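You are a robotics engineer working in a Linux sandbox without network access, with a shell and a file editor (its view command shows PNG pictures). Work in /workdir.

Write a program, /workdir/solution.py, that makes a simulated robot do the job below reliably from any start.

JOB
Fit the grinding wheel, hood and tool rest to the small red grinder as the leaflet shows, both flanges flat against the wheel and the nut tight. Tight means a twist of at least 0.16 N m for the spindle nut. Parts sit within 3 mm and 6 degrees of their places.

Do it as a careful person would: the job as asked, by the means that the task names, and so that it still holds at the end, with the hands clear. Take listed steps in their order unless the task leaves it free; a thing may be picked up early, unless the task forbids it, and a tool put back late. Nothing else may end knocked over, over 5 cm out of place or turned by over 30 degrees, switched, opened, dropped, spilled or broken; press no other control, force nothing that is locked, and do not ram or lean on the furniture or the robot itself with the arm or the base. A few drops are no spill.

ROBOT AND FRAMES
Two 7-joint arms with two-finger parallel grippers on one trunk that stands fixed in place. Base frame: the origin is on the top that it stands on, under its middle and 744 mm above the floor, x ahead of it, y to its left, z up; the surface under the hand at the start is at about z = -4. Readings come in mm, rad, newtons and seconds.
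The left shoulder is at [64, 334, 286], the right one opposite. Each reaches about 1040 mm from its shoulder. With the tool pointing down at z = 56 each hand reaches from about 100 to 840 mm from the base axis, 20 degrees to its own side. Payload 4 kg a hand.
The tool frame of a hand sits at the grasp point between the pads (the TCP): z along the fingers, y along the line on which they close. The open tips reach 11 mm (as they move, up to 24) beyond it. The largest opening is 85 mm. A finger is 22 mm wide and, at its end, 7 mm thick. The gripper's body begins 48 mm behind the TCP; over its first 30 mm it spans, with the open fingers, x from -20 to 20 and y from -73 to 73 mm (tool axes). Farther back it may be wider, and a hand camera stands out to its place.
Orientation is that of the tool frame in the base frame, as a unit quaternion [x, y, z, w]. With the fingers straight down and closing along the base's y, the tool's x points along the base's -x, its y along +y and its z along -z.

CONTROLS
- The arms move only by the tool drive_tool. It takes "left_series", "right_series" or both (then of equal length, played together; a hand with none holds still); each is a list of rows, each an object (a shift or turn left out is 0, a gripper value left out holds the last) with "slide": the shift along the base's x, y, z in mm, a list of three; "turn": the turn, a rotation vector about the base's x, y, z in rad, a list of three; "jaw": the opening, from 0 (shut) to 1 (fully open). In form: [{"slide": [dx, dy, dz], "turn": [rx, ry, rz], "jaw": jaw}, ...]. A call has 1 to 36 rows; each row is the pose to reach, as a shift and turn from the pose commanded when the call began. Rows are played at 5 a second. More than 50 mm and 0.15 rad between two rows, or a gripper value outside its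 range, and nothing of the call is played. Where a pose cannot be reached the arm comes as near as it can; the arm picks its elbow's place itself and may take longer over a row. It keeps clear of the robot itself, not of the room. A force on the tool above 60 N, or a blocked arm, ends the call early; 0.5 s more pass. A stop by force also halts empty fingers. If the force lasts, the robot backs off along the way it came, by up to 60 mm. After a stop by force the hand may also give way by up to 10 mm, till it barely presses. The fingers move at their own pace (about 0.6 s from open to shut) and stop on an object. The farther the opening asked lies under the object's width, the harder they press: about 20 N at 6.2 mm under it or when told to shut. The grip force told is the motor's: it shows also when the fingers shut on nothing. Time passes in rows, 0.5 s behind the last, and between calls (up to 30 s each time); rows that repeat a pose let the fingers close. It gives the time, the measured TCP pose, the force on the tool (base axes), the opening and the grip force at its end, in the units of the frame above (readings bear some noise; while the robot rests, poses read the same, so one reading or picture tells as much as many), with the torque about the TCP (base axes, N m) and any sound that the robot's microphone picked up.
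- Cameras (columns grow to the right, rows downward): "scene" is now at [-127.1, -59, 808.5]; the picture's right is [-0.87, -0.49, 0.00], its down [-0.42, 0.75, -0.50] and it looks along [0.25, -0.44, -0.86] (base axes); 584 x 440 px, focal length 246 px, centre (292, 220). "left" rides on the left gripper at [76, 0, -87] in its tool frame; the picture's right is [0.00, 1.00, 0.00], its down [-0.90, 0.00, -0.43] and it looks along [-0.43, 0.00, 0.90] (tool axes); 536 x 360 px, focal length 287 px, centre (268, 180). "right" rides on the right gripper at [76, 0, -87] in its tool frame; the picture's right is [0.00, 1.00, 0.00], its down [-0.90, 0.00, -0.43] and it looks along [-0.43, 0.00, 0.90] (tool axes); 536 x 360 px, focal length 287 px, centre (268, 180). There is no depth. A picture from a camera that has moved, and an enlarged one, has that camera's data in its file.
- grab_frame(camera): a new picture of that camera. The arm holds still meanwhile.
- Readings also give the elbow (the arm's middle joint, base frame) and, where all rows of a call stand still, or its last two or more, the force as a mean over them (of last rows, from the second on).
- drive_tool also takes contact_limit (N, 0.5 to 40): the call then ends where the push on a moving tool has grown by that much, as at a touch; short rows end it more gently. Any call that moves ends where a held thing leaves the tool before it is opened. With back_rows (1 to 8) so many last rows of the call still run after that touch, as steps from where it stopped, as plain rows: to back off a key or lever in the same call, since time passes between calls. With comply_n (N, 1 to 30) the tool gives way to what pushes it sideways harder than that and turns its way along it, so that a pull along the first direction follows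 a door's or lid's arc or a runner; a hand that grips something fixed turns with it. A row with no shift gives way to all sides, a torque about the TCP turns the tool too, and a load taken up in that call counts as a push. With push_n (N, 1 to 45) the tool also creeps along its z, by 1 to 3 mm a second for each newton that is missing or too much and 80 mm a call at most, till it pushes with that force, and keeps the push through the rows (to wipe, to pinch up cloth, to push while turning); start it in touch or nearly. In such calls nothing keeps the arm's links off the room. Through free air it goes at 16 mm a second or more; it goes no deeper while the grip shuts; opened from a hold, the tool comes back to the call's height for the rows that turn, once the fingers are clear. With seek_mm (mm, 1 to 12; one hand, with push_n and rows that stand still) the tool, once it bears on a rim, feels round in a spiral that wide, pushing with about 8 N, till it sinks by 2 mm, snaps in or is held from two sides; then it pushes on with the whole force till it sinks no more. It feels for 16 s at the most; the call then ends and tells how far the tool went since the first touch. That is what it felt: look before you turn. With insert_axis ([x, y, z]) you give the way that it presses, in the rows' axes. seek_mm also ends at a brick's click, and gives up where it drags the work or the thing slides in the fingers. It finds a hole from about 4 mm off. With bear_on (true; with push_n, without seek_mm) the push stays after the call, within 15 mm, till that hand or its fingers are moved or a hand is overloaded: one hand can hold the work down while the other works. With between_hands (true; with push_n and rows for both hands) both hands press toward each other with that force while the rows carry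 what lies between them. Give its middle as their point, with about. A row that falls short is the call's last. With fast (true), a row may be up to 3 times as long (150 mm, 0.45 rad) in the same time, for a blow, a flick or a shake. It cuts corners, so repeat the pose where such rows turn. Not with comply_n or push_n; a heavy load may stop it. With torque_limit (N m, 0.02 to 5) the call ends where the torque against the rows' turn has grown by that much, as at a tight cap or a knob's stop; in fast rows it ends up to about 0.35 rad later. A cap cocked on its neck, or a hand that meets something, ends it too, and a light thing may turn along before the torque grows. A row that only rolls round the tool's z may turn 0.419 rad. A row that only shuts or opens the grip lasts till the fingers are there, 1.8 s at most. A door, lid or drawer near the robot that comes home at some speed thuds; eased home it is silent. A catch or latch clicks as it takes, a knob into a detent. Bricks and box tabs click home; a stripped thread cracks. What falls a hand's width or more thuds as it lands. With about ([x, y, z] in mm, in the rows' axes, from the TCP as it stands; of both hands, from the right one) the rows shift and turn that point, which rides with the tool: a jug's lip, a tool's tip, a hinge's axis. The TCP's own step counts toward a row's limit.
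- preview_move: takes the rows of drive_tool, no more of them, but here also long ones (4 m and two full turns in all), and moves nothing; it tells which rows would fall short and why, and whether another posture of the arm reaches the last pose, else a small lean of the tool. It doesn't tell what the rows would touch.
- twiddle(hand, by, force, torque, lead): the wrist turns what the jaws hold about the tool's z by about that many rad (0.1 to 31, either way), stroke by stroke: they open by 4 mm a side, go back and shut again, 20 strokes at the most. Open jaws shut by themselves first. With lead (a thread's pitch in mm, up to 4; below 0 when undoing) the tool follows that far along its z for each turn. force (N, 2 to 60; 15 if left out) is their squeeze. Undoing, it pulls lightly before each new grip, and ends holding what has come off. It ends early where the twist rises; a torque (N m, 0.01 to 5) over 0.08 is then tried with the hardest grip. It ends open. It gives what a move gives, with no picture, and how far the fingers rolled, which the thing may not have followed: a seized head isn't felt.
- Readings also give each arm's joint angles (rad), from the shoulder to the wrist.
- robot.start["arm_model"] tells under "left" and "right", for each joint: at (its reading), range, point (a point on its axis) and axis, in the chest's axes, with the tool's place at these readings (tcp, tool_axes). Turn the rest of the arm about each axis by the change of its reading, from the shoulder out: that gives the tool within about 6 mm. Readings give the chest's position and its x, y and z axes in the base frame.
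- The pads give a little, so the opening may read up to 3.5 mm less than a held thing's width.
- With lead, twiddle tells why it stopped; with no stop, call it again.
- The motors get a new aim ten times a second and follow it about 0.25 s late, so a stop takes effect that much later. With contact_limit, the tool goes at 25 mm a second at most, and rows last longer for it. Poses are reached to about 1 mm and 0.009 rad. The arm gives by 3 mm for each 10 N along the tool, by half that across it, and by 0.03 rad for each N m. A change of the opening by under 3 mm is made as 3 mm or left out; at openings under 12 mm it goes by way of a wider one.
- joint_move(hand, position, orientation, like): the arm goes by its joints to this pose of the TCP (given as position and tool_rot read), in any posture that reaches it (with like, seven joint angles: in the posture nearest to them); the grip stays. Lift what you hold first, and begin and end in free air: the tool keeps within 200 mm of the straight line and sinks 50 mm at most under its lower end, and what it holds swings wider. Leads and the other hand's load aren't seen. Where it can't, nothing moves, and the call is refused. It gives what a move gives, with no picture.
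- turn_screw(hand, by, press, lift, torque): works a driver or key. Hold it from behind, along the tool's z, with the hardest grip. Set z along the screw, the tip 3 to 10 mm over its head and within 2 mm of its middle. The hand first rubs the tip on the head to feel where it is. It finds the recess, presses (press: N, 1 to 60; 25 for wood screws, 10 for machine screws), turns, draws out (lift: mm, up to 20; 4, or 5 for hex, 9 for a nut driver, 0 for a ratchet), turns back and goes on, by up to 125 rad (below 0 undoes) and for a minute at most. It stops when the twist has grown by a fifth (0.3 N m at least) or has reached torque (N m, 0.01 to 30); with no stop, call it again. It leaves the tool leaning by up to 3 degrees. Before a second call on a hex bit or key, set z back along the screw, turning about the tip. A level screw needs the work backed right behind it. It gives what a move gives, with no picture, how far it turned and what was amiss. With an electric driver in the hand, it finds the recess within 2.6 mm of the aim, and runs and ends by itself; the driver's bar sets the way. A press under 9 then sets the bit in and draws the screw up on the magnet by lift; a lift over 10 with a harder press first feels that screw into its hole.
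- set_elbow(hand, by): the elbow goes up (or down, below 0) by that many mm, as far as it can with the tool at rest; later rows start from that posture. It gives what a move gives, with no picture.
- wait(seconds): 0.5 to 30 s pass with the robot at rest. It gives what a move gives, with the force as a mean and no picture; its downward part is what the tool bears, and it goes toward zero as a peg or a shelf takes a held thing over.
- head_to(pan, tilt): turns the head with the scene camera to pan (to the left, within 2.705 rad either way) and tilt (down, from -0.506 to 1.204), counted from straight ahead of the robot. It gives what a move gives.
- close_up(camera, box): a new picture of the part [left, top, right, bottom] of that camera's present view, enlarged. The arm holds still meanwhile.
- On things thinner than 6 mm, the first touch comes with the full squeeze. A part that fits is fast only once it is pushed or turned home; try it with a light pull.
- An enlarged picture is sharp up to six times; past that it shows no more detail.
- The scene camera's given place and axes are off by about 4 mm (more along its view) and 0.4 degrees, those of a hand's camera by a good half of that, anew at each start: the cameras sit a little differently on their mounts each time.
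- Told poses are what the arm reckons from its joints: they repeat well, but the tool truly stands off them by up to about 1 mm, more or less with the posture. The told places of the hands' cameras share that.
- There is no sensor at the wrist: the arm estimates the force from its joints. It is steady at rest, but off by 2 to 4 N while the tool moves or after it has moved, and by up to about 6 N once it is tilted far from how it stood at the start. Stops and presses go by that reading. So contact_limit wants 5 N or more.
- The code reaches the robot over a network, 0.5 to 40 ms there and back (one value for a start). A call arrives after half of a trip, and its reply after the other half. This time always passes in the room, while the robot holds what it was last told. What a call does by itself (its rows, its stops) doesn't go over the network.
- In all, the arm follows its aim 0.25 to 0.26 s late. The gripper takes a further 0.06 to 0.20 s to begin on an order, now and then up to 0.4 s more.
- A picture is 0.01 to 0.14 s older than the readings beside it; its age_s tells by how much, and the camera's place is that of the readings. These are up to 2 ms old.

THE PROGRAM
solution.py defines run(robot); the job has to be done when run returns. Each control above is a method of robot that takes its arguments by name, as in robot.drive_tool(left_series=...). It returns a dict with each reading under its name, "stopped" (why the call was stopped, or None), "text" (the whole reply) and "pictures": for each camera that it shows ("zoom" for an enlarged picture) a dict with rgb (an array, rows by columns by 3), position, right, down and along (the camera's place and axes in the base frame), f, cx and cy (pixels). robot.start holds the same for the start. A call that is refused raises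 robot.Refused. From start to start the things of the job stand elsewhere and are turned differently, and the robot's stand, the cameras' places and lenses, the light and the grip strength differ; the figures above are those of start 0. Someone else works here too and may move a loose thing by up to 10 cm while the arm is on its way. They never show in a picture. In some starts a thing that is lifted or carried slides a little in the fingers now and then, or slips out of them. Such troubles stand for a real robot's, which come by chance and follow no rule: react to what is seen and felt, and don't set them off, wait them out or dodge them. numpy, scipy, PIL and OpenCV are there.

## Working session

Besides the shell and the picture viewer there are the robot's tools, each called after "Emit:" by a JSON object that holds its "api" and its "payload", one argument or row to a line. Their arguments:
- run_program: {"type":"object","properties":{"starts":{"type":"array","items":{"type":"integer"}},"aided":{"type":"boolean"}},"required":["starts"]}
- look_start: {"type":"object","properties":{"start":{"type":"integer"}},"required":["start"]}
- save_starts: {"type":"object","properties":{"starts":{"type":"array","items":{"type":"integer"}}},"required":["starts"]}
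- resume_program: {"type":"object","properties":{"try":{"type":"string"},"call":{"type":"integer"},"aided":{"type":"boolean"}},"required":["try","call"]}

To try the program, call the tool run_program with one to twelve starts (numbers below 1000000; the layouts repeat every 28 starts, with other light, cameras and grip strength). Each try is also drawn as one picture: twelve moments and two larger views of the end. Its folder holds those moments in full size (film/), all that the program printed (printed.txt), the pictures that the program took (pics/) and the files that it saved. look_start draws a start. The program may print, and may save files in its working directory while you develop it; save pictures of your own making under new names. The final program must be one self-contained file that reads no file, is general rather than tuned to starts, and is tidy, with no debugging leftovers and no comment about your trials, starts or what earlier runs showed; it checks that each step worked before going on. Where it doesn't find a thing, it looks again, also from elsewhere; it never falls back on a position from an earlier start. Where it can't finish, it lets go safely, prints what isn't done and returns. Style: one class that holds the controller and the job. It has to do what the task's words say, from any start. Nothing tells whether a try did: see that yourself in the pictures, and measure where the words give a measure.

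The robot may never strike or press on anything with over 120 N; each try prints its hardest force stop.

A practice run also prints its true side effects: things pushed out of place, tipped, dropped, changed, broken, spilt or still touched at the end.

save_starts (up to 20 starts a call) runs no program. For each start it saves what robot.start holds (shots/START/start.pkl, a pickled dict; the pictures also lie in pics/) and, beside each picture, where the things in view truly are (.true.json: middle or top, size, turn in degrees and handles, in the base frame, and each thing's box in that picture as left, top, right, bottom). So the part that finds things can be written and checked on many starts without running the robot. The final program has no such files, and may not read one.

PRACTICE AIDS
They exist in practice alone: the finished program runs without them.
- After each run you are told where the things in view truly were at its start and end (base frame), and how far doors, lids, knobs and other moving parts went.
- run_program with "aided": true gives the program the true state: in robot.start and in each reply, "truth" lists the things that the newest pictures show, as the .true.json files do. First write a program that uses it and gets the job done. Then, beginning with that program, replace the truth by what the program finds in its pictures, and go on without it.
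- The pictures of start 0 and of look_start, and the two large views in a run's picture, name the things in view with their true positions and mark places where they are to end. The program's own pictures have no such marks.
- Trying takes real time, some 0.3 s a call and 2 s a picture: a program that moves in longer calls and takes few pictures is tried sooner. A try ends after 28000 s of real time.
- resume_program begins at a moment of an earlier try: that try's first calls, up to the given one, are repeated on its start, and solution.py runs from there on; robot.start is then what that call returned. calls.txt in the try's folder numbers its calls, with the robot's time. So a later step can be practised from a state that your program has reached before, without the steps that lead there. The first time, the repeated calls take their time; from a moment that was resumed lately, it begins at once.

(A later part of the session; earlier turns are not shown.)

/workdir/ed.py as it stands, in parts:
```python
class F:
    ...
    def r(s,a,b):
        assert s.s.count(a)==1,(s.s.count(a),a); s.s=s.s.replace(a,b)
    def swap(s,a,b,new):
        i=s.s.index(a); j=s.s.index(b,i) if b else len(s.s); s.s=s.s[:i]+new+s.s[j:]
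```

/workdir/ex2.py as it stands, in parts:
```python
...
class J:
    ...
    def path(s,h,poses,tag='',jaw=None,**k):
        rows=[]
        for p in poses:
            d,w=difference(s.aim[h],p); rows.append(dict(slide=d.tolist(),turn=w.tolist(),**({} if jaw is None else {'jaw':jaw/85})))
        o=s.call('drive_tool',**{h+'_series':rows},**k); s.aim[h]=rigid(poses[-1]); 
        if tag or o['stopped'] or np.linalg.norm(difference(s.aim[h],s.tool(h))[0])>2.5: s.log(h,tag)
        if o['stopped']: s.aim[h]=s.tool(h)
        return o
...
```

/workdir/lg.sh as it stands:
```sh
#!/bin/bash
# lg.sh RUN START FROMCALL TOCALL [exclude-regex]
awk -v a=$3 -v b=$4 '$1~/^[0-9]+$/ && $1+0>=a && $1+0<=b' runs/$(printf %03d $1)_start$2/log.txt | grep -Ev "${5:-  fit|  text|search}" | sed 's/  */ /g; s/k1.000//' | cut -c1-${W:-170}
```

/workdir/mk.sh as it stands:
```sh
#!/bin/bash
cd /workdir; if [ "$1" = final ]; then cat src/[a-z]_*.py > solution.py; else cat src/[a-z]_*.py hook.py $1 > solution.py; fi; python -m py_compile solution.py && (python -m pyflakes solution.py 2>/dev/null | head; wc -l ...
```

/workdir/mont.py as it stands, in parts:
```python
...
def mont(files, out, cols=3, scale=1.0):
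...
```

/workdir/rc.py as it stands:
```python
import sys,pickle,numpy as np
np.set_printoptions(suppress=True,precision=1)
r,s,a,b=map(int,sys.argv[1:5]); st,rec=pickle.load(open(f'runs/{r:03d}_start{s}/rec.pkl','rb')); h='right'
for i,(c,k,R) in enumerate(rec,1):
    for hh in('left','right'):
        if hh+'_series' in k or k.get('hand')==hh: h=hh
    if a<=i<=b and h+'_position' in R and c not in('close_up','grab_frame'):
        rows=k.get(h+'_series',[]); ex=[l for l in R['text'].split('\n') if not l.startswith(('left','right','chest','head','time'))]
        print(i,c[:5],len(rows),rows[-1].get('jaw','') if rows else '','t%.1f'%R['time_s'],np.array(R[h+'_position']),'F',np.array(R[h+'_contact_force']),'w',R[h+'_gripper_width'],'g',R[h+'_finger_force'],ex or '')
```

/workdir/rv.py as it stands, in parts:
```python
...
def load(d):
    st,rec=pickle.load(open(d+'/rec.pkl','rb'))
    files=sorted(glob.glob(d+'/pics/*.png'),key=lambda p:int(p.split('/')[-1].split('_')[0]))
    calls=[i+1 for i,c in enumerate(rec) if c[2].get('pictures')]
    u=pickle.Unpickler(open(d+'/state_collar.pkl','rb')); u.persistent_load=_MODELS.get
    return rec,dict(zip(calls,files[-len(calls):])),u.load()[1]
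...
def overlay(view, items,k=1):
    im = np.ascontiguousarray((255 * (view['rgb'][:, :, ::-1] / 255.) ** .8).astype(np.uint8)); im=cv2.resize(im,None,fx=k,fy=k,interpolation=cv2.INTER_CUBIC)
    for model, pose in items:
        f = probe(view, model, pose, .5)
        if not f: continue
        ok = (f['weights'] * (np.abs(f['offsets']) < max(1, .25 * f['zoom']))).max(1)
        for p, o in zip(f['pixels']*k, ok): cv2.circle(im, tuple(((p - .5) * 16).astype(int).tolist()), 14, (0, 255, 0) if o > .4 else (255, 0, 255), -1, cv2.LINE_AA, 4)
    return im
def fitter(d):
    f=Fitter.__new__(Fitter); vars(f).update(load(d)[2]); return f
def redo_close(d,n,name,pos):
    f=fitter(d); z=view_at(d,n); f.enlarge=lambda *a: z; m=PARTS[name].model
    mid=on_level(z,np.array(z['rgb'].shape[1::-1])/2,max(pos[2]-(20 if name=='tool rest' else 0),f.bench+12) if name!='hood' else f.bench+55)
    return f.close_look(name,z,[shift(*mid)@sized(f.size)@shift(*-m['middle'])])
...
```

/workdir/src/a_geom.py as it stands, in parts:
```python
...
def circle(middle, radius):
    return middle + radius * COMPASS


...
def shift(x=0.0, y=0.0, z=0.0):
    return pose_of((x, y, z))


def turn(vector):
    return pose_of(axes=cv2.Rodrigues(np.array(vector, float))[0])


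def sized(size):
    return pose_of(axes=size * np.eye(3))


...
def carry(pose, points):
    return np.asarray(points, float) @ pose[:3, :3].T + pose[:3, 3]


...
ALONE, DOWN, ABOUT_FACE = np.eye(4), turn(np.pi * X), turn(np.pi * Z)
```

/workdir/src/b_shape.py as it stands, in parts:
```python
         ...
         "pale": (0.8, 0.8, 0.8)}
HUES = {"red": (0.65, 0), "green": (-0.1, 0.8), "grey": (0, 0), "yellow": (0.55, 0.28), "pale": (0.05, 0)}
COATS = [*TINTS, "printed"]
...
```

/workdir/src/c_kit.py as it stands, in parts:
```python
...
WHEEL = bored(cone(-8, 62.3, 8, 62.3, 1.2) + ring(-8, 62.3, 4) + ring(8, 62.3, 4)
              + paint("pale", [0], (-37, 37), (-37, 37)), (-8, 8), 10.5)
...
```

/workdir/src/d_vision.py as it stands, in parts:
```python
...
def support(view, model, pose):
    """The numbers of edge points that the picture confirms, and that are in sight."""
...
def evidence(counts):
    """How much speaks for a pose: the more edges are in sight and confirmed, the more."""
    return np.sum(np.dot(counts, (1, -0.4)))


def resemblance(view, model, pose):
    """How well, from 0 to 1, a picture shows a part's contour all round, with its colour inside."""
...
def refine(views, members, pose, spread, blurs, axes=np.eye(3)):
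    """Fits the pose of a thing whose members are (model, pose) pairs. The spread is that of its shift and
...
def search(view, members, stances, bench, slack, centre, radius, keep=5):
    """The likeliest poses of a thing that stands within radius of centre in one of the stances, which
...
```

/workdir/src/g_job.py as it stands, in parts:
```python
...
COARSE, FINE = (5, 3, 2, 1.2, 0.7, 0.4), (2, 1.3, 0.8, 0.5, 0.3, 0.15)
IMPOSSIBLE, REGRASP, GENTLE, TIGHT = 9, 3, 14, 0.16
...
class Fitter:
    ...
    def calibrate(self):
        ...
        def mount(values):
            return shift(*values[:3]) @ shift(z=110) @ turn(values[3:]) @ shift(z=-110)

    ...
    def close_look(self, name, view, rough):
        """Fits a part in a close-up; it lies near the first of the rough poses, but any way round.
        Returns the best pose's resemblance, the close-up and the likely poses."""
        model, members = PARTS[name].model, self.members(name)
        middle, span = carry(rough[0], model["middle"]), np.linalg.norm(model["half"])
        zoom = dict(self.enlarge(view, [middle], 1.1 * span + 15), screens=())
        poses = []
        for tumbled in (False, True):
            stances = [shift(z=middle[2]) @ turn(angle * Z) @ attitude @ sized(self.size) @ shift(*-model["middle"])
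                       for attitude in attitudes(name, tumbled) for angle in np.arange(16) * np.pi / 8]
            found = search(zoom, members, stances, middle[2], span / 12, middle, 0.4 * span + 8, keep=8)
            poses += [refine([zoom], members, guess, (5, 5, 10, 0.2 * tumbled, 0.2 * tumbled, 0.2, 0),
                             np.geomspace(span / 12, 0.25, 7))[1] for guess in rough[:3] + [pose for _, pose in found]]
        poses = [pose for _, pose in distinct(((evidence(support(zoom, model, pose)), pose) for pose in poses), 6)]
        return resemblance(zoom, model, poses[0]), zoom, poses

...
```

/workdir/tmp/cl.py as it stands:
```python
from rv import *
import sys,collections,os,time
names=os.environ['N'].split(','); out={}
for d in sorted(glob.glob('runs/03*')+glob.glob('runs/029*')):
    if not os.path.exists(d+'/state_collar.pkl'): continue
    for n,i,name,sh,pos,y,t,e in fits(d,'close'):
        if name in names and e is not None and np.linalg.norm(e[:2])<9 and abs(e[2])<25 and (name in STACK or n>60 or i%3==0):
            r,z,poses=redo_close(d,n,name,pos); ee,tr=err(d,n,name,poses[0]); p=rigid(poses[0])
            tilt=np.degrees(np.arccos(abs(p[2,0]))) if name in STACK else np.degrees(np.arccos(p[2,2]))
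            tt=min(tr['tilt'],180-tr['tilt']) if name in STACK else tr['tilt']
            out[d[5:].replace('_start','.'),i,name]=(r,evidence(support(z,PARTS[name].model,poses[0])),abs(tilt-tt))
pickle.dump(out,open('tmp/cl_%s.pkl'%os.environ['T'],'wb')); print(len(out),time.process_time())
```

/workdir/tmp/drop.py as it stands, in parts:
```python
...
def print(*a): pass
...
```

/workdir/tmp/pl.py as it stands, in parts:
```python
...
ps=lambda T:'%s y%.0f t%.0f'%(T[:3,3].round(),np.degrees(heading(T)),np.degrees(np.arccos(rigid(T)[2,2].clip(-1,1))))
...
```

```bash
cd /workdir && python - <<'E'
from ed import F
with F('src/b_shape.py') as f:
    f.r('''HUES = {"red": (0.65, 0), "green": (-0.1, 0.8), "grey": (0, 0), "yellow": (0.55, 0.28), "pale": (0.05, 0)}''',
        '''HUES = {"red": (1.0, 0.12), "green": (-0.1, 0.8), "grey": (0.04, 0), "yellow": (0.68, 0.32), "pale": (0.05, 0)}''')
with F('src/a_geom.py') as f:
    f.r('''def sized(size):''','''def turn_about(point, vector):
    return shift(*point) @ turn(vector) @ shift(*-point)


def sized(size):''')
with F('src/g_job.py') as f:
    f.swap('''        poses = []
        for tumbled in (False, True):''','''        return resemblance(zoom, model, poses[0]), zoom, poses''','''
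        def fitted(guess, lean):
            pose = refine([zoom], members, guess, (5, 5, 10, lean, lean, 0.2, 0), np.geomspace(span / 12, 0.25, 7))[1]
            return evidence(support(zoom, model, pose)), pose

        fits = []
        for tumbled in (False, True):
            stances = [shift(z=middle[2]) @ turn(angle * Z) @ attitude @ sized(self.size) @ shift(*-model["middle"])
                       for attitude in attitudes(name, tumbled) for angle in np.arange(16) * np.pi / 8]
            found = search(zoom, members, stances, middle[2], span / 12, middle, 0.4 * span + 8, keep=8)
            fits += [fitted(guess, 0.2 * tumbled) for guess in rough[:3] + [pose for _, pose in found]]
        fits += [fitted(turn_about(carry(pose, model["middle"]), lean) @ pose, 0.2)
                 for _, pose in distinct(fits, 2) for lean in circle(0, 0.25)[::2]]
        poses = [pose for _, pose in distinct(fits, 6)]
''')
    f.r('''            return shift(*values[:3]) @ shift(z=110) @ turn(values[3:]) @ shift(z=-110)''','''            return shift(*values[:3]) @ turn_about(110 * Z, values[3:])''')
E
cat ed.py; grep -n -A24 "def close_look" src/g_job.py | tail -8; ./mk.sh; (N="hood,wheel" T=a1 python - < tmp/cl.py &  N="inner flange,outer flange" T=b1 python - < tmp/cl.py; wait)
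cat > tmp/clc.py <<'E'
import pickle,os,numpy as np
L=lambda t:{k:v for x in t.split(',') for k,v in pickle.load(open(f'tmp/cl_{x}.pkl','rb')).items()}
A,B=L(os.environ['A']),L(os.environ['B'])
for name in sorted({k[2] for k in A}):
    a=np.array([A[k] for k in A if k[2]==name]); b=np.array([B[k] for k in A if k[2]==name])
    print(name,len(a),'res',np.percentile(a[:,0],[0,10,50]).round(2),np.percentile(b[:,0],[0,10,50]).round(2),'tilt err',np.percentile(a[:,2],[50,90,100]).round(0),np.percentile(b[:,2],[50,90,100]).round(0))
for k in A:
    if B[k][0]<.7 or B[k][2]>8 or A[k][2]>8: print(k,np.round(A[k],2),np.round(B[k],2))
E
A=a0,b0 B=a1,b1 python - < tmp/clc.py
```

```text
class F:
    def __init__(s,p): s.p='/workdir/'+p; s.s=open(s.p).read()
    def __enter__(s): return s
    def __exit__(s,*e):
        if e[0] is None: open(s.p,'w').write(s.s)
    def r(s,a,b):
        assert s.s.count(a)==1,(s.s.count(a),a); s.s=s.s.replace(a,b)
    def swap(s,a,b,new):
        i=s.s.index(a); j=s.s.index(b,i) if b else len(s.s); s.s=s.s[:i]+new+s.s[j:]
347-        fits += [fitted(turn_about(carry(pose, model["middle"]), lean) @ pose, 0.2)
348-                 for _, pose in distinct(fits, 2) for lean in circle(0, 0.25)[::2]]
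349-        poses = [pose for _, pose in distinct(fits, 6)]
350-        return resemblance(zoom, model, poses[0]), zoom, poses
351-
352-    def second_look(self, name, zoom, poses):
353-        """Checks the poses from a close-up from another side. Returns the best one's resemblance, and it."""
354-        model = PARTS[name].model
1771 solution.py
65 63.824203431
92 242.201042953
hood 63 res [0.31 0.48 0.89] [0.21 0.64 0.81] tilt err [ 1.  5. 67.] [ 1.  4. 66.]
inner flange 10 res [0.89 0.91 0.95] [0.92 0.92 0.97] tilt err [0. 1. 2.] [0. 1. 2.]
outer flange 55 res [0.59 0.89 0.96] [0.6  0.89 0.96] tilt err [ 0. 18. 28.] [ 0. 13. 34.]
wheel 29 res [0.13 0.46 0.96] [0.14 0.52 0.95] tilt err [ 0.  9. 85.] [ 1.  7. 75.]
('029.17', 29, 'hood') [ 0.65 43.86 11.75] [ 0.73 68.28  1.66]
('029.19', 21, 'hood') [ 0.94 87.88  1.02] [ 0.67 87.88  1.02]
('029.20', 63, 'wheel') [  0.13 -30.55   1.  ] [  0.14 -22.57   0.79]
('030.21', 21, 'hood') [ 0.4  14.28  2.  ] [ 0.38 45.27  0.6 ]
('030.21', 27, 'hood') [ 0.71 63.46  1.52] [ 0.52 65.7   1.62]
('030.21', 29, 'hood') [ 0.68 61.01  1.67] [ 0.5  62.66  1.71]
('030.21', 31, 'hood') [8.400e-01 7.366e+01 6.000e-02] [ 0.65 73.9   0.1 ]
('030.21', 61, 'wheel') [  0.35 -20.87  85.  ] [  0.32 -20.85  34.38]
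('031.29', 12, 'hood') [8.300e-01 6.444e+01 6.000e-02] [ 0.67 64.96  0.12]
('031.32', 24, 'hood') [ 0.86 70.28  0.6 ] [ 0.69 72.97  0.6 ]
('032.36', 147, 'hood') [ 0.33 -0.51 50.01] [ 0.73 80.22  4.66]
('032.38', 204, 'hood') [ 0.71 35.54 32.84] [ 0.8  56.33 27.9 ]
('033.35', 57, 'wheel') [  0.48 -11.58  13.5 ] [0.55 7.38 6.01]
('033.35', 60, 'wheel') [0.57 9.69 3.58] [ 0.62 13.22  3.42]
('033.36', 76, 'hood') [9.1000e-01 1.0964e+02 3.0000e-02] [6.4000e-01 1.0965e+02 1.0000e-02]
('033.36', 81, 'hood') [  0.31 -14.85  67.  ] [ 0.21 -6.15 65.87]
('033.36', 89, 'hood') [ 0.47 -8.73  6.76] [ 0.33 21.07  8.59]
('033.38', 46, 'wheel') [0.61 7.69 8.37] [ 0.65 24.91 11.66]
('033.40', 21, 'hood') [ 0.85 58.55  0.86] [ 0.56 58.55  0.86]
('033.42', 70, 'wheel') [  0.39 -12.1   74.65] [  0.39 -12.1   74.65]
('029.20', 83, 'outer flange') [ 0.74 43.96 15.86] [9.100e-01 4.633e+01 3.000e-02]
('031.35', 59, 'outer flange') [ 1.   35.95 27.76] [ 1.   38.67 27.42]
('032.35', 101, 'outer flange') [ 0.87 31.75  1.5 ] [ 0.81 38.76 33.6 ]
('032.35', 102, 'outer flange') [ 1.   34.25 26.36] [ 0.98 34.66  5.49]
('032.36', 97, 'outer flange') [ 0.98 54.9  19.95] [ 1.   54.9  19.95]
('032.36', 99, 'outer flange') [ 0.97 54.89 19.95] [ 1.   56.81 18.83]
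('032.36', 100, 'outer flange') [ 0.98 55.86 19.95] [ 1.   57.35 18.21]
('032.36', 101, 'outer flange') [ 0.98 53.85 19.95] [ 1.   53.85 19.95]
('033.42', 97, 'outer flange') [ 0.59 33.08  0.4 ] [ 0.6  33.08  0.4 ]
```

```bash
cd /workdir && python - <<'E'
from ed import F
with F('src/b_shape.py') as f:
    f.r('''HUES = {"red": (1.0, 0.12), "green": (-0.1, 0.8), "grey": (0.04, 0), "yellow": (0.68, 0.32), "pale": (0.05, 0)}''',
        '''HUES = {"red": (0.65, 0.06), "green": (-0.1, 0.8), "grey": (0.03, 0), "yellow": (0.55, 0.28), "pale": (0.05, 0)}''')
with F('src/d_vision.py') as f:
    f.r('''    hue = np.array(HUES[COATS[int(model["paint"][0, 3])]])
    discolour = np.linalg.norm(tones @ [(1, -1), (0, 2), (-1, -1)] - hue, axis=1) / (0.5 + 0.3 * np.linalg.norm(hue))
''','''    hues, own = tones @ [(1, -1), (0, 2), (-1, -1)], np.array(HUES[COATS[int(model["paint"][0, 3])]])
    expected = np.outer((hues @ own / (own @ own)).clip(1, 2.2), own)
    discolour = np.linalg.norm(hues - expected, axis=1) / (0.5 + 0.3 * np.linalg.norm(own))
''')
E
./mk.sh; cat > tmp/w.py <<'E'
from rv import *
d='runs/033_start35'; ims=[]
for n,i,name,sh,pos,y,t,e in fits(d,'close'):
    if i in (57,60):
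        r,z,poses=redo_close(d,n,name,pos); f=fitter(d); m=WHEEL
        T=shift(241,86,93)@turn(-np.pi/2*Z)@turn(np.radians(14)*Y)@sized(f.size)
        c,T=refine([z],[(m,ALONE)],T,(2,2,2,.03,.03,.03,0),FINE)
        print(r,evidence(support(z,m,poses[0])),resemblance(z,m,T),evidence(support(z,m,T)),support(z,m,T),T[:3,3],poses[0][:3,3])
        ims+=[overlay(z,[(m,poses[0])]),overlay(z,[(m,T)])]
mont(ims,'tmp/m.png',2,1)
E
python - < tmp/w.py
```

```text
1772 solution.py
0.5537885858259892 7.37876586914062 0.8301998789155336 58.555532836914054 (np.float32(148.15553), 224) [241.88  86.5   95.77] [240.2   80.13  82.74]
0.621226088255051 13.215609741210933 0.9218229626513018 52.88718566894531 (np.float32(141.28719), 221) [240.51  86.82  94.36] [244.9   81.01  89.49]
```

View /workdir/tmp/m.png

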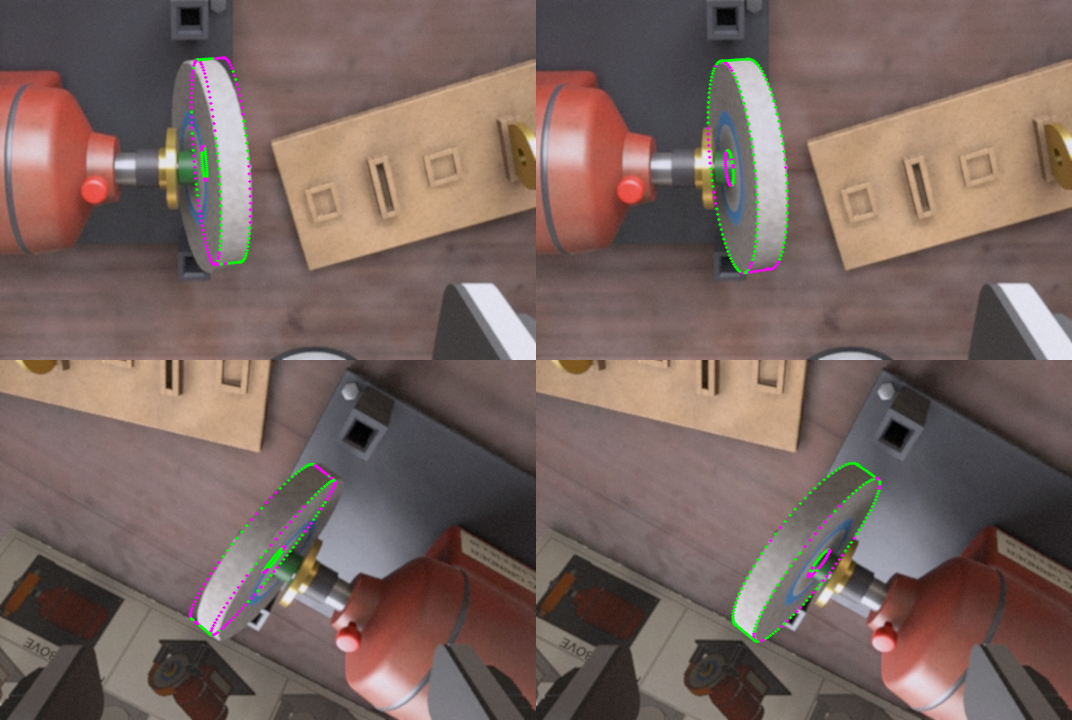

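```bash
cd /workdir && python - <<'E'
from ed import F
with F('src/g_job.py') as f:
    f.r('''        def fitted(guess, lean):
            pose = refine([zoom], members, guess, (5, 5, 10, lean, lean, 0.2, 0), np.geomspace(span / 12, 0.25, 7))[1]''','''        def fitted(guess, lean, blur):
            pose = refine([zoom], members, guess, (5, 5, 10, lean, lean, 0.2, 0), np.geomspace(blur, 0.25, 7))[1]''')
    f.r("fitted(guess, 0.2 * tumbled) for","fitted(guess, 0.2 * tumbled, span / 12) for")
    f.r('''        fits += [fitted(turn_about(carry(pose, model["middle"]), lean) @ pose, 0.2)
                 for _, pose in distinct(fits, 2) for lean in circle(0, 0.25)[::2]]
''','''        for rocking in (0.25, 0.12):
            fits += [fitted(turn_about(carry(pose, model["middle"]), lean) @ pose, 0.2, span / 25)
                     for _, pose in distinct(fits, 2) for lean in circle(0, rocking)[::2]]
''')
with F('src/f_grasp.py') as f:
    f.r("leans = (0, 0.4, 0.8, 1.2, 1.57) if tumbled","leans = (0, 0.2, 0.45, 0.8, 1.2, 1.57) if tumbled")
E
./mk.sh; python - < tmp/w.py;  (N="hood,wheel" T=a1 python - < tmp/cl.py &  N="inner flange,outer flange" T=b1 python - < tmp/cl.py; wait); sed -i 's/print(k,np.round(A\[k\],2),np.round(B\[k\],2))/print(k,"%.2f %.0f %.0f"%A[k],"| %.2f %.0f %.0f"%B[k])/' tmp/clc.py; A=a0,b0 B=a1,b1 python - < tmp/clc.py
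```

```text
1773 solution.py
0.8081240800130649 59.76151733398437 0.8301998789155336 58.555532836914054 (np.float32(148.15553), 224) [241.88  86.5   95.77] [241.93  86.5   95.96]
0.6139123371140329 12.995622253417963 0.9218229626513018 52.88718566894531 (np.float32(141.28719), 221) [240.51  86.82  94.36] [244.57  83.7   90.24]
65 81.323511181
92 289.994775073
hood 63 res [0.31 0.48 0.89] [0.49 0.83 0.91] tilt err [ 1.  5. 67.] [ 1.  4. 41.]
inner flange 10 res [0.89 0.91 0.95] [0.96 0.96 0.98] tilt err [0. 1. 2.] [0. 1. 2.]
outer flange 55 res [0.59 0.89 0.96] [0.75 0.9  0.97] tilt err [ 0. 18. 28.] [ 0. 12. 34.]
wheel 29 res [0.13 0.46 0.96] [0.32 0.6  0.96] tilt err [ 0.  9. 85.] [ 0.  6. 85.]
('029.17', 29, 'hood') 0.65 44 12 | 0.85 69 2
('029.20', 63, 'wheel') 0.13 -31 1 | 0.53 12 5
('030.21', 21, 'hood') 0.40 14 2 | 0.49 48 0
('030.21', 29, 'hood') 0.68 61 2 | 0.70 62 2
('030.21', 61, 'wheel') 0.35 -21 85 | 0.32 -10 85
('032.36', 147, 'hood') 0.33 -1 50 | 0.83 80 5
('032.38', 204, 'hood') 0.71 36 33 | 0.84 56 28
('033.35', 57, 'wheel') 0.48 -12 14 | 0.81 60 0
('033.35', 60, 'wheel') 0.57 10 4 | 0.61 13 2
('033.36', 81, 'hood') 0.31 -15 67 | 0.58 20 41
('033.38', 46, 'wheel') 0.61 8 8 | 0.64 25 12
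('033.42', 70, 'wheel') 0.39 -12 75 | 0.41 -12 75
('029.20', 83, 'outer flange') 0.74 44 16 | 0.91 46 0
('031.35', 59, 'outer flange') 1.00 36 28 | 1.00 37 27
('032.35', 101, 'outer flange') 0.87 32 2 | 0.81 41 34
('032.35', 102, 'outer flange') 1.00 34 26 | 1.00 36 26
('032.36', 97, 'outer flange') 0.98 55 20 | 1.00 58 3
('032.36', 99, 'outer flange') 0.97 55 20 | 1.00 56 19
('032.36', 100, 'outer flange') 0.98 56 20 | 1.00 57 18
('032.36', 101, 'outer flange') 0.98 54 20 | 1.00 54 19
```

```bash
cd /workdir && grep -E "!!|PLAN|note|second_look|sight" runs/033_start37/log.txt | grep -v "fit.*sight" | awk '$1>95' | sed 's/  */ /g' | cut -c1-190 | head -50
```

```text
 102 152 sight collar [292.6 134.6 89.6] y-130.5 t0.2 k0.938 ERR [ 0.6 -0.4 0.6] true [292.0, 135.0, 89.0] yaw 139.0 tilt 90
 102 152 note collar [292.8 135.1 89.5] y-130.6 t0.0 k0.938 ERR [0.8 0.1 0.5] true [292.0, 135.0, 89.0] yaw 139.0 tilt 90
 102 152 PLAN inner flange right final w45 c0.0 tips [ 0. 0. -8.] z [ 0. -0. -1.] x [1. 0. 0.] tilts 9 9
 106 156 sight inner flange [188.4 -37.1 26.7] y-117.4 t8.6 k0.944 ERR [ 0.5 0. -0.3] true [189.0, -35.0, 27.0] yaw 152.0 tilt 90
 108 157 sight inner flange [188.6 -36.6 26.7] y-117.5 t8.6 k0.947 ERR [ 0.7 0.5 -0.3] true [189.0, -35.0, 27.0] yaw 152.0 tilt 90
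 125 180 sight inner flange [283.4 124.2 89.7] y-130.5 t0.2 k0.938 ERR [-0. -0. 0.7] true [285.0, 126.0, 89.0] yaw 139.0 tilt 90
 125 180 note inner flange [283.7 124.6 89.5] y-130.4 t0.0 k0.938 ERR [0.3 0.3 0.5] true [285.0, 126.0, 89.0] yaw 139.0 tilt 90
 125 180 PLAN bush right final w18 c1.1 tips [ 5.4 0. -2.9] z [-0.2 -0. -1. ] x [ 1. 0. -0.2] tilts 11 14
 129 187 sight bush [167.3 -74. 13.3] y62.6 t0.0 k0.945 ERR [-0.7 1. -0.7] true [168.0, -75.0, 14.0] yaw -28.0 tilt 90
 131 188 sight bush [167.1 -74.8 13.3] y62.7 t0.0 k0.947 ERR [-0.9 0.2 -0.7] true [168.0, -75.0, 14.0] yaw -28.0 tilt 90
 152 224 sight bush [277. 116.4 89.7] y-130.7 t0.6 k0.938 ERR [ 0. -0.6 0.7] true [277.0, 117.0, 89.0] yaw 139.0 tilt 90
 152 224 note bush [277.5 117.3 89.5] y-130.4 t0.0 k0.938 ERR [0.5 0.3 0.5] true [277.0, 117.0, 89.0] yaw 139.0 tilt 90
 152 224 PLAN wheel left final w15 c0.0 tips [ 0. 0. 28.1] z [ 0. -0. -1.] x [0. 1. 0.] tilts 0 0
 161 244 sight wheel [ 101.8 -199.2 62.8] y-117.8 t0.0 k0.945 ERR [-1.2 0.8 -1.2] true [103.0, -200.0, 64.0] yaw -28.0 tilt 90
 163 245 sight wheel [ 102. -199.6 62.8] y-117.8 t0.0 k0.941 ERR [-1. 0.4 -1.2] true [103.0, -200.0, 64.0] yaw -28.0 tilt 90
 237 347 sight wheel [276.6 117.3 89.7] y-130.8 t0.4 k0.938 ERR [-0.4 0.3 1.7] true [277.0, 117.0, 88.0] yaw -41.0 tilt 90
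 237 347 note wheel [276.6 118.1 89.5] y-130.5 t0.0 k0.938 ERR [-0.4 1.1 1.5] true [277.0, 117.0, 88.0] yaw -41.0 tilt 90
 237 347 PLAN outer flange left final w45 c1.0 tips [ 9.4 0. -7.8] z [-0.2 -0. -1. ] x [ 1. 0. -0.2] tilts 11 11
 241 352 sight outer flange [ 146.3 -115.3 26.7] y-117.7 t0.0 k0.947 ERR [ 0.2 1.6 -0.3] true [145.0, -119.0, 27.0] yaw -28.0 tilt 90
 243 354 sight outer flange [ 146.8 -115.2 26.7] y-117.8 t0.0 k0.952 ERR [ 0.7 1.7 -0.3] true [145.0, -119.0, 27.0] yaw -28.0 tilt 90
 247 360 !! take the outer flange has slipped
 248 360 !! travel the outer flange has slipped
 264 378 fit 57 second_look_outer flange share 0.62 308 [ 141.1 -133.4 23.3] y-119.1 t77.0 k0.938 f806 min 0.94 ERR [-0.3 0.8 1.1] true [141.0, -135.0, 20.0] yaw -20.0 tilt 158
 264 378 note outer flange [ 141.1 -133.4 23.3] y-119.1 t77.0 k0.938 ERR [-0.3 0.8 1.1] true [141.0, -135.0, 20.0] yaw -20.0 tilt 158
 264 378 PLAN outer flange left REGRASP [315. -23.5 18.2] y45.0 t0.0 k1.000 w45 c2.1 tips [-8.1 0. -7.7] z [ 0.5 0. -0.9] x [-0.9 0. -0.5] tilts 41 32
 266 384 !! call joint_move was refused: it found no way there; nothing moved
 281 403 fit 61 second_look_outer flange share 0.76 307 [ 140.6 -133.5 22.9] y-119.4 t87.6 k0.938 f800 min 0.95 ERR [-0.8 0.7 0.7] true [141.0, -135.0, 20.0] yaw -20.0 tilt 158
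 281 403 note outer flange [ 140.6 -133.5 22.9] y-119.4 t87.6 k0.938 ERR [-0.8 0.7 0.7] true [141.0, -135.0, 20.0] yaw -20.0 tilt 158
 281 403 PLAN outer flange left REGRASP [315. -23.5 18.2] y45.0 t0.0 k1.000 w45 c2.1 tips [-8.1 0. -7.7] z [ 0.5 0. -0.9] x [-0.9 0. -0.5] tilts 41 32
 283 410 !! call joint_move was refused: it found no way there; nothing moved
 298 428 fit 65 second_look_outer flange share 0.77 308 [ 140.7 -133.7 23.4] y-119.3 t111.0 k0.938 f804 min 0.95 ERR [-0.7 0.6 1.2] true [141.0, -135.0, 20.0] yaw -20.0 tilt 158
 298 428 note outer flange [ 140.7 -133.7 23.4] y-119.3 t111.0 k0.938 ERR [-0.7 0.6 1.2] true [141.0, -135.0, 20.0] yaw -20.0 tilt 158
 298 428 PLAN outer flange left REGRASP [315. -23.5 18.2] y45.0 t0.0 k1.000 w45 c2.1 tips [-8.1 0. -7.7] z [ 0.5 0. -0.9] x [-0.9 0. -0.5] tilts 41 32
 300 436 !! call joint_move was refused: it found no way there; nothing moved
 316 456 fit 70 second_look_outer flange share 0.75 307 [ 140.8 -133.5 22.5] y-119.8 t87.5 k0.938 f804 min 0.97 ERR [-0.6 0.8 0.3] true [141.0, -135.0, 20.0] yaw -20.0 tilt 158
 316 456 note outer flange [ 140.8 -133.5 22.5] y-119.8 t87.5 k0.938 ERR [-0.6 0.8 0.3] true [141.0, -135.0, 20.0] yaw -20.0 tilt 158
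 316 456 PLAN outer flange left REGRASP [315. -23.5 18.2] y45.0 t0.0 k1.000 w45 c2.1 tips [-8.1 0. -7.7] z [ 0.5 0. -0.9] x [-0.9 0. -0.5] tilts 41 32
 318 463 !! call joint_move was refused: it found no way there; nothing moved
 334 483 fit 75 second_look_outer flange share 0.75 306 [ 140.6 -133.4 22.4] y-119.7 t84.5 k0.938 f804 min 0.96 ERR [-0.8 0.9 0.2] true [141.0, -135.0, 20.0] yaw -20.0 tilt 158
 334 483 note outer flange [ 140.6 -133.4 22.4] y-119.7 t84.5 k0.938 ERR [-0.8 0.9 0.2] true [141.0, -135.0, 20.0] yaw -20.0 tilt 158
 334 483 PLAN outer flange left REGRASP [315. -23.5 18.2] y45.0 t0.0 k1.000 w45 c2.1 tips [-8.1 0. -7.7] z [ 0.5 0. -0.9] x [-0.9 0. -0.5] tilts 41 32
 336 489 !! call joint_move was refused: it found no way there; nothing moved
 350 507 fit 78 second_look_outer flange share 0.77 307 [ 140.7 -133.7 22.9] y-119.3 t71.6 k0.938 f804 min 0.96 ERR [-0.7 0.5 0.7] true [141.0, -135.0, 20.0] yaw -20.0 tilt 158
 350 507 note outer flange [ 140.7 -133.7 22.9] y-119.3 t71.6 k0.938 ERR [-0.7 0.5 0.7] true [141.0, -135.0, 20.0] yaw -20.0 tilt 158
 350 507 PLAN outer flange left REGRASP [315. -23.5 18.2] y45.0 t0.0 k1.000 w45 c2.1 tips [-8.1 0. -7.7] z [ 0.5 0. -0.9] x [-0.9 0. -0.5] tilts 41 32
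 352 514 !! call joint_move was refused: it found no way there; nothing moved
 367 533 fit 82 second_look_outer flange share 0.74 308 [ 140.7 -133.8 23.1] y-119.2 t106.3 k0.938 f800 min 0.97 ERR [-0.7 0.5 0.9] true [141.0, -135.0, 20.0] yaw -20.0 tilt 158
 367 533 note outer flange [ 140.7 -133.8 23.1] y-119.2 t106.3 k0.938 ERR [-0.7 0.5 0.9] true [141.0, -135.0, 20.0] yaw -20.0 tilt 158
 367 533 PLAN outer flange left REGRASP [315. -23.5 18.2] y45.0 t0.0 k1.000 w45 c2.1 tips [-8.1 0. -7.7] z [ 0.5 0. -0.9] x [-0.9 0. -0.5] tilts 41 32
 369 539 !! call joint_move was refused: it found no way there; nothing moved
```

```bash
cd /workdir && python rc.py 33 37 260 268 | cut -c1-600; W=200 ./lg.sh 33 37 258 267; python - <<'E'
import pickle,numpy as np
np.set_printoptions(suppress=True,precision=2)
st,rec=pickle.load(open('runs/033_start37/rec.pkl','rb'))
for i in range(261,267):
    R=rec[i-1][2]
    if 'left_joint angles' in R: print(i,np.array(R['left_joint angles']),R['left_elbow'])
print(st['arm_model']['left']['range'])
E
cat tmp/pl.py
```

```text
260 drive 1  t375.6 [165.8 -82.2 358.6] F [2.6 0.1 0.7] w 84.7 g 0.1 
261 drive 8 1.0 t377.7 [ 185.2 -151.   146.7] F [ 0.7 -1.7  0.8] w 84.7 g 0.0 
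262 drive 1  t378.4 [ 185.  -150.5  147.2] F [ 0.4 -1.2  0.9] w 84.7 g 0.0 
265 drive 9  t383.2 [ 185.  -149.6  432.1] F [-0.4 -0.9 -1.5] w 84.7 g 0.0 
266 drive 19 1.0 t383.9 [ 184.3 -149.5  432.2] F [ 1.3 -0.2  0. ] w 84.7 g 0.1 
267 drive 16  t384.6 [ 184.  -148.4  431.8] F [0.6 0.1 0.8] w 84.7 g 0.1 
268 drive 1 1.0 t385.3 [ 184.2 -148.5  431.5] F [ 0.6 -0.2  0.7] w 84.7 g 0.1 
 262 378 travel left [ 185.1 -150.4 147.3] tilt 0.33 [-0.9 0.8 -0.5 1.4 0. 1.2 -0. ] plan [-1.2 0.7 -0. 1.4 -0.3 1.2 0.2]
 264 378 note outer flange [ 141.1 -133.4 23.3] y-119.1 t77.0 k0.938 ERR [-0.3 0.8 1.1] true [141.0, -135.0, 20.0] yaw -20.0 tilt 158
 264 378 PLAN outer flange left REGRASP [315. -23.5 18.2] y45.0 t0.0  w45 c2.1 tips [-8.1 0. -7.7] z [ 0.5 0. -0.9] x [-0.9 0. -0.5] tilts 41 32
 266 384 !! call joint_move was refused: it found no way there; nothing moved
261 [ 0.89  0.79 -0.48  1.36  0.05  1.22 -0.04] [249.8, 102.9, 585.0]
262 [ 0.89  0.78 -0.48  1.37  0.05  1.22 -0.03] [250.1, 104.0, 586.0]
265 [ 1.    0.68 -0.49  0.59 -0.01  2.06 -0.16] [206.0, 112.9, 616.1]
266 [ 1.    0.67 -0.49  0.61 -0.01  2.04 -0.18] [205.3, 116.9, 619.1]
[[-3.05433, 3.05433], [-2.19911, 2.19911], [-3.05433, 3.05433], [0.03491, 2.53073], [-3.05433, 3.05433], [-2.04204, 2.04204], [-3.05433, 3.05433]]
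from rv import *
import time,sys
tilt=lambda T: np.degrees(np.arccos(-T[2, 2].clip(-1, 1)))
ps=lambda T:'%s y%.0f t%.0f'%(T[:3,3].round(),np.degrees(heading(T)),np.degrees(np.arccos(rigid(T)[2,2].clip(-1,1))))
def chain(f,name):
    for k in range(6):
        t=time.process_time()
        try: p=f.plan(name)
        except Trouble as e: print('   ',e); return
        print('   ',p.hand,'final' if p.final else ps(p.goal),'w%.0f c%.1f'%p.grasp[1:],carry(p.grasp.tool,(0,0,tip_reach(p.grasp.width))).round(),p.grasp.tool[:3,2].round(1),p.grasp.tool[:3,0].round(1),'tilts %.0f %.0f'%(tilt(p.start@p.grasp.tool),tilt(p.goal@p.grasp.tool)),'%.1fs'%(time.process_time()-t))
        if p.final: return
        f.things[name]=(PARTS[name].model,p.goal@sized(f.size)); f.parked={h for h in HANDS if h!=p.hand}
```

```bash
cd /workdir && grep -E "note (leaflet|grinder|hood|rack)|PLAN hood|!!|leant" runs/033_start36/log.txt | sed 's/  */ /g' | cut -c1-175 | head -50; cat tmp/pl.py - <<'E' | python -
for d in sorted(glob.glob('runs/02[89]*')+glob.glob('runs/03[03]*')+glob.glob('runs/031*')):
    if not os.path.exists(d+'/state_collar.pkl'): continue
    S=load(d)[2]; print(d[5:],'+x %.0f +y %.0f -y %.0f'%tuple(S['open_room'][[0,4,12]]),[ps(p) for n,(m,p) in S['things'].items() if 'leaflet' in n])
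E
```

```text
 21 26 note leaflet 0 [518.6 23.6 -4. ] y-86.9 t0.0 k0.970 ERR [-1.4 2.6 3.5] true [520.0, 21.0, 121.0] yaw -87.0 tilt 0
 21 26 note leaflet 1 [588.6 818.1 -4.9] y-95.1 t0.0 k0.969 ERR [ 68.6 797.1 2.4] true [520.0, 21.0, 121.0] yaw -87.0 tilt 0
 27 35 note grinder [220.1 35.2 96. ] y-95.2 t0.0 k0.947 
 32 40 note grinder [219.2 34.5 95.4] y-95.2 t0.0 k0.935 
 37 44 note grinder [219.5 35.4 88.6] y-95.1 t0.0 k0.962 
 42 50 note grinder [219.5 35.2 89.2] y-95.1 t0.0 k0.960 
 48 60 note grinder [219.5 35.4 88. ] y-95.2 t0.0 k0.963 
 59 85 note hood [240.2 411.5 52.3] y-130.8 t2.2 k0.963 ERR [0.8 1. 1.5] true [256.0, 396.0, 61.0] yaw -131.0 tilt 3
 80 120 note rack [ 237.2 -284.1 -8.3] y-110.0 t0.0 k0.963 ERR [0.2 0.9 0.1] true [237.0, -285.0, 7.0] yaw -110.0 tilt 0
 383 581 PLAN hood left final w12 c0.4 tips [ 0. 85.4 -3.3] z [ 0. -0. -1.] x [0. 1. 0.] tilts 2 0
 395 597 !! travel the hood has slipped
 409 622 note hood [277.4 386.3 8.8] y-104.1 t84.7 k0.963 ERR [0.4 0.3 1.8] true [276.0, 362.0, 11.0] yaw -102.0 tilt 85
 409 622 PLAN hood right REGRASP [145.9 -95.4 -19.3] y135.0 t44.0 k1.000 w20 c4.5 tips [-10.1 -16.4 59.2] z [ 0.9 -0.5 -0.1] x [0.5 0.8 0.2] tilts 21 65
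 424 668 !! take the hood has slipped
 437 690 note hood [277.1 386.7 -6.7] y-125.9 t67.3 k0.963 ERR [ 0.6 0.6 -1.8] true [276.0, 364.0, 5.0] yaw -125.0 tilt 67
 437 690 PLAN hood left REGRASP [471.6 311.6 -19.3] y-45.0 t44.0 k1.000 w20 c4.5 tips [-10.1 -16.4 59.2] z [ 0.9 -0.5 -0.1] x [0.5 0.8 0.2] tilts 20 65
 460 752 PLAN hood left final w12 c0.9 tips [ 0. 83.9 1.3] z [ 0. -0.3 -1. ] x [ 0. 1. -0.3] tilts 29 15
 472 771 !! travel the hood has slipped
 486 796 note hood [355.5 294.8 7.2] y-43.2 t89.3 k0.963 ERR [-0. 0.5 0.5] true [379.0, 288.0, 7.0] yaw -64.0 tilt 90
 486 796 PLAN hood left REGRASP [580.2 433.6 7.1] y90.0 t90.0 k1.000 w12 c1.7 tips [ 11. 79.4 -24.1] z [1. 0. 0.] x [ 0. 0. -1.] tilts 1 0
 505 854 PLAN hood left REGRASP [551.2 436.3 -19.3] y-45.0 t44.0 k1.000 w20 c4.5 tips [-10.9 -17.4 59. ] z [ 0.7 -0.7 -0.2] x [0.7 0.7 0.2] tilts 45 54
 518 898 !! travel the hood has slipped
 532 922 note hood [704.1 348.3 6.9] y-100.2 t90.3 k0.963 ERR [-0.5 1.2 -0. ] true [684.0, 360.0, 7.0] yaw 17.0 tilt 90
 532 922 PLAN hood left REGRASP [557.9 452.6 -19.3] y180.0 t44.0 k1.000 w12 c2.4 tips [ 0.7 79.4 -31.8] z [-0.7 0. -0.7] x [-0.7 0. 0.7] tilts 45 59
 550 977 PLAN hood left final w12 c0.9 tips [ 0. 83.9 1.3] z [ 0. -0.3 -1. ] x [ 0. 1. -0.3] tilts 29 15
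 554 982 !! sight the hood is not where it should be
 567 1002 note hood [551.2 452.1 8. ] y-28.6 t90.4 k0.963 ERR [-0.3 0.6 0.7] true [571.0, 437.0, 7.0] yaw -168.0 tilt 90
 567 1002 PLAN hood left REGRASP [585.6 362.3 -19.3] y135.0 t44.0 k1.000 w4 c4.0 tips [ -4.2 -19. 66.8] z [-0.9 -0.5 -0.1] x [-0.5 0.8 0.2] tilts 31 65
 569 1021 text drive_tool ['the left forearm leant on something, up to 131 N', 'hardest press of base, trunk or arm so far: 130 N', 'stops so far: 1', 'stopped in row 3 (left 
 569 1021 !! travel stopped in row 3 (left hand): the arm was blocked (forearm on something outside); the commanded pose is now the measured one
 572 1025 text drive_tool ['the left forearm leant on something, up to 44 N', 'hardest press of base, trunk or arm so far: 130 N', 'stops so far: 2', 'stopped in row 5 (left h
 572 1025 !! let_go stopped in row 5 (left hand): the arm was blocked (forearm on something outside); the commanded pose is now the measured one
028_start13 +x 653 +y 701 -y 440 ['[541. 120.  -5.] y-89 t0']
028_start14 +x 642 +y 924 -y 692 ['[ 512. -137.   -5.] y-82 t0', '[494. 677.  -3.] y-89 t0']
029_start15 +x 662 +y 498 -y 991 ['[542. 256.  -5.] y-94 t0', '[ 467. -689.   -5.] y-88 t0']
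029_start16 +x 745 +y 523 -y 466 ['[622.  62.   1.] y-84 t0']
029_start17 +x 656 +y 699 -y 440 ['[457. -83.  -5.] y-131 t0']
029_start18 +x 622 +y 683 -y 440 ['[496. 177.  -4.] y-97 t0']
029_start19 +x 698 +y 564 -y 924 ['[568. 321.  -5.] y-86 t0', '[ 586. -526.   -5.] y-89 t0']
029_start20 +x 983 +y 646 -y 788 ['[224. 440.  -5.] y-52 t0', '[ 778. -286.   -6.] y-39 t0']
030_start21 +x 723 +y 673 -y 440 ['[600. 109.  -4.] y-96 t0']
030_start22 +x 709 +y 452 -y 1051 ['[590. 215.  -4.] y-94 t0', '[ 423. -608.   -4.] y-95 t0']
030_start23 +x 779 +y 637 -y 852 ['[655. 394.  -6.] y-96 t0', '[ 530. -346.   -5.] y-85 t0']
030_start24 +x 643 +y 495 -y 1110 ['[525. 242.  -5.] y-93 t0', '[ 425. -633.   -7.] y-99 t0']
030_start25 +x 734 +y 546 -y 1103 ['[536. 298.  -5.] y-83 t0', '[ 606. -543.   -4.] y-83 t0']
030_start26 +x 651 +y 701 -y 440 ['[535.  56.  -4.] y-87 t0']
030_start27 +x 679 +y 681 -y 936 ['[535. 447.  -3.] y-86 t0', '[ 537. -450.   -3.] y-75 t0']
031_start28 +x 709 +y 537 -y 962 ['[588. 299.  -3.] y-95 t0', '[ 502. -495.   -3.] y-100 t0']
031_start29 +x 731 +y 659 -y 938 ['[528. 412.  -3.] y-83 t0', '[ 615. -398.   -5.] y-92 t0']
031_start30 +x 702 +y 440 -y 652 ['[ 520. -134.   -3.] y-55 t0']
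031_start31 +x 669 +y 451 -y 1042 ['[556. 205.  -5.] y-91 t0', '[ 487. -704.   -1.] y-76 t0']
031_start32 +x 719 +y 636 -y 440 ['[591. 129.   0.] y-81 t0']
031_start33 +x 677 +y 489 -y 1120 ['[560. 255.  -4.] y-87 t0', '[ 504. -659.   -5.] y-107 t0']
031_start34 +x 653 +y 478 -y 1077 ['[537. 241.  -4.] y-87 t0', '[ 503. -677.   -3.] y-84 t0']
031_start35 +x 650 +y 637 -y 440 ['[533.  67.  -5.] y-87 t0']
033_start28 +x 711 +y 538 -y 962 ['[ 502. -492.   -4.] y-100 t0', '[590. 300.  -5.] y-95 t0']
033_start35 +x 649 +y 637 -y 440 ['[531.  67.  -3.] y-87 t0']
033_start36 +x 710 +y 1054 -y 548 ['[519.  24.  -4.] y-87 t0', '[589. 818.  -5.] y-95 t0']
033_start37 +x 717 +y 656 -y 440 ['[542.  30.  -4.] y-122 t0']
033_start38 +x 696 +y 613 -y 982 ['[577. 383.  -2.] y-94 t0', '[ 498. -388.   -6.] y-96 t0']
033_start39 +x 654 +y 612 -y 440 ['[538.  81.  -5.] y-93 t0']
033_start40 +x 615 +y 665 -y 440 ['[499. 150.  -4.] y-93 t0']
033_start42 +x 643 +y 927 -y 690 ['[ 515. -139.   -4.] y-82 t0', '[507. 679.  -5.] y-89 t0']
```

```bash
cd /workdir; cat sl.py; cat > tmp/ss.py <<'E'
import glob,re,collections,numpy as np
L=collections.Counter(); S=collections.Counter(); seen=set()
for f in sorted(glob.glob('runs/02[6-9]*/log.txt')+glob.glob('runs/03[013]*/log.txt'))[::-1]:
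    s=f.split('start')[1].split('/')[0]
    if s in seen: continue
    seen.add(s); seq=[]
    for l in open(f):
        m=re.search(r'PLAN (.*?) (left|right) (final|REGRASP)',l)
        if m: seq.append([m[1][:2]+('' if m[3]=='final' else 'R'),0])
        if re.search(r'!!.*slipped',l) and seq: seq[-1][1]=1
    print(s,' '.join(a+('*' if b else '') for a,b in seq))
E
python - < tmp/ss.py
```

```text
import pickle,sys,glob,numpy as np,re
# sl.py 'runs/033*' : carries and slips
for d in sorted(glob.glob(sys.argv[1])):
    rec=pickle.load(open(d+'/rec.pkl','rb'))[1]; L=open(d+'/log.txt').read().split('\n'); out=[]
    for l in L:
        m=re.match(r'\s*(\d+)\s+\d+ !! (\S+) the (.*) has (slipped|swung)',l)
        if not m: continue
        n=int(m[1]); 
        while rec[n-1][0]!='drive_tool': n-=1
        c,k,R=rec[n-1]; h='left' if 'left_series' in k else 'right'
        g=next(i for i in range(n-1,0,-1) if rec[i][0]=='drive_tool' and rec[i][1].get(h+'_series',[{}])[0].get('jaw')==0)
        prev=next(r[2] for r in rec[n-2::-1] if 'time_s' in r[2] and h+'_position' in r[2])
        print(d[5:],n,m[3],m[2],'dt %.1f'%(R['time_s']-rec[g][2]['time_s']),np.round(R[h+'_position']),'from',np.round(rec[g][2][h+'_position']),'w %.1f>%.1f'%(rec[g][2][h+'_gripper_width'],R[h+'_gripper_width']),'g%.0f'%rec[g][2][h+'_finger_force'],'F',np.round(R[h+'_contact_force']),'thud'*('thud' in R['text']))
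42 co* co in bu* bu wh* wh wh ou ou nu ho*
40 co in bu wh ou nu ho to
39 co in bu wh ou nu ho to to
38 co in bu wh* wh ou nu* nu* nu ho toR to toR toR toR to* toR to
37 co in bu wh ou* ouR ouR ouR ouR ouR ouR ouR ouR
36 co in bu wh ou nu ho* hoR* hoR ho* hoR hoR* hoR ho hoR
35 co in bu wh
28 co in bu wh ou nu* nu* nu ho to
34 co in bu wh ou nu ho to
33 co in bu wh ou nu ho to toR* toR to* toR to
32 co in bu wh ou nu ho to
31 co in bu wh ou nu ho to to
30 co in bu wh ou* ou ou nu ho to
29 co in bu wh ou nu ho to
27 co in bu wh ou nu ho to
26 co in bu wh ou nu ho to
25 co in bu wh ou nu ho to
24 co in bu wh ou nu ho toR to
23 co in bu wh ou nu ho to
22 co in bu wh ou nu* nu ho to
21 co in bu wh* whR wh ou* ouR ouR ou nu ho to
20 co in bu wh wh wh wh ou* ouR ou nu ho to
19 co in bu wh* wh ou nu ho to to
18 co in bu wh ou nu ho to
17 co in bu wh ou nu* nu ho to
16 co in bu wh ou nu ho to
15 co in bu wh ou nu ho to to
14 co in bu wh ou nu ho to* toR to* toR
13 co in bu wh ou nu ho to* to
12 co* co in* in bu* bu wh* whR wh wh ou* ouR ou nu nu* nu
11 co* co
```

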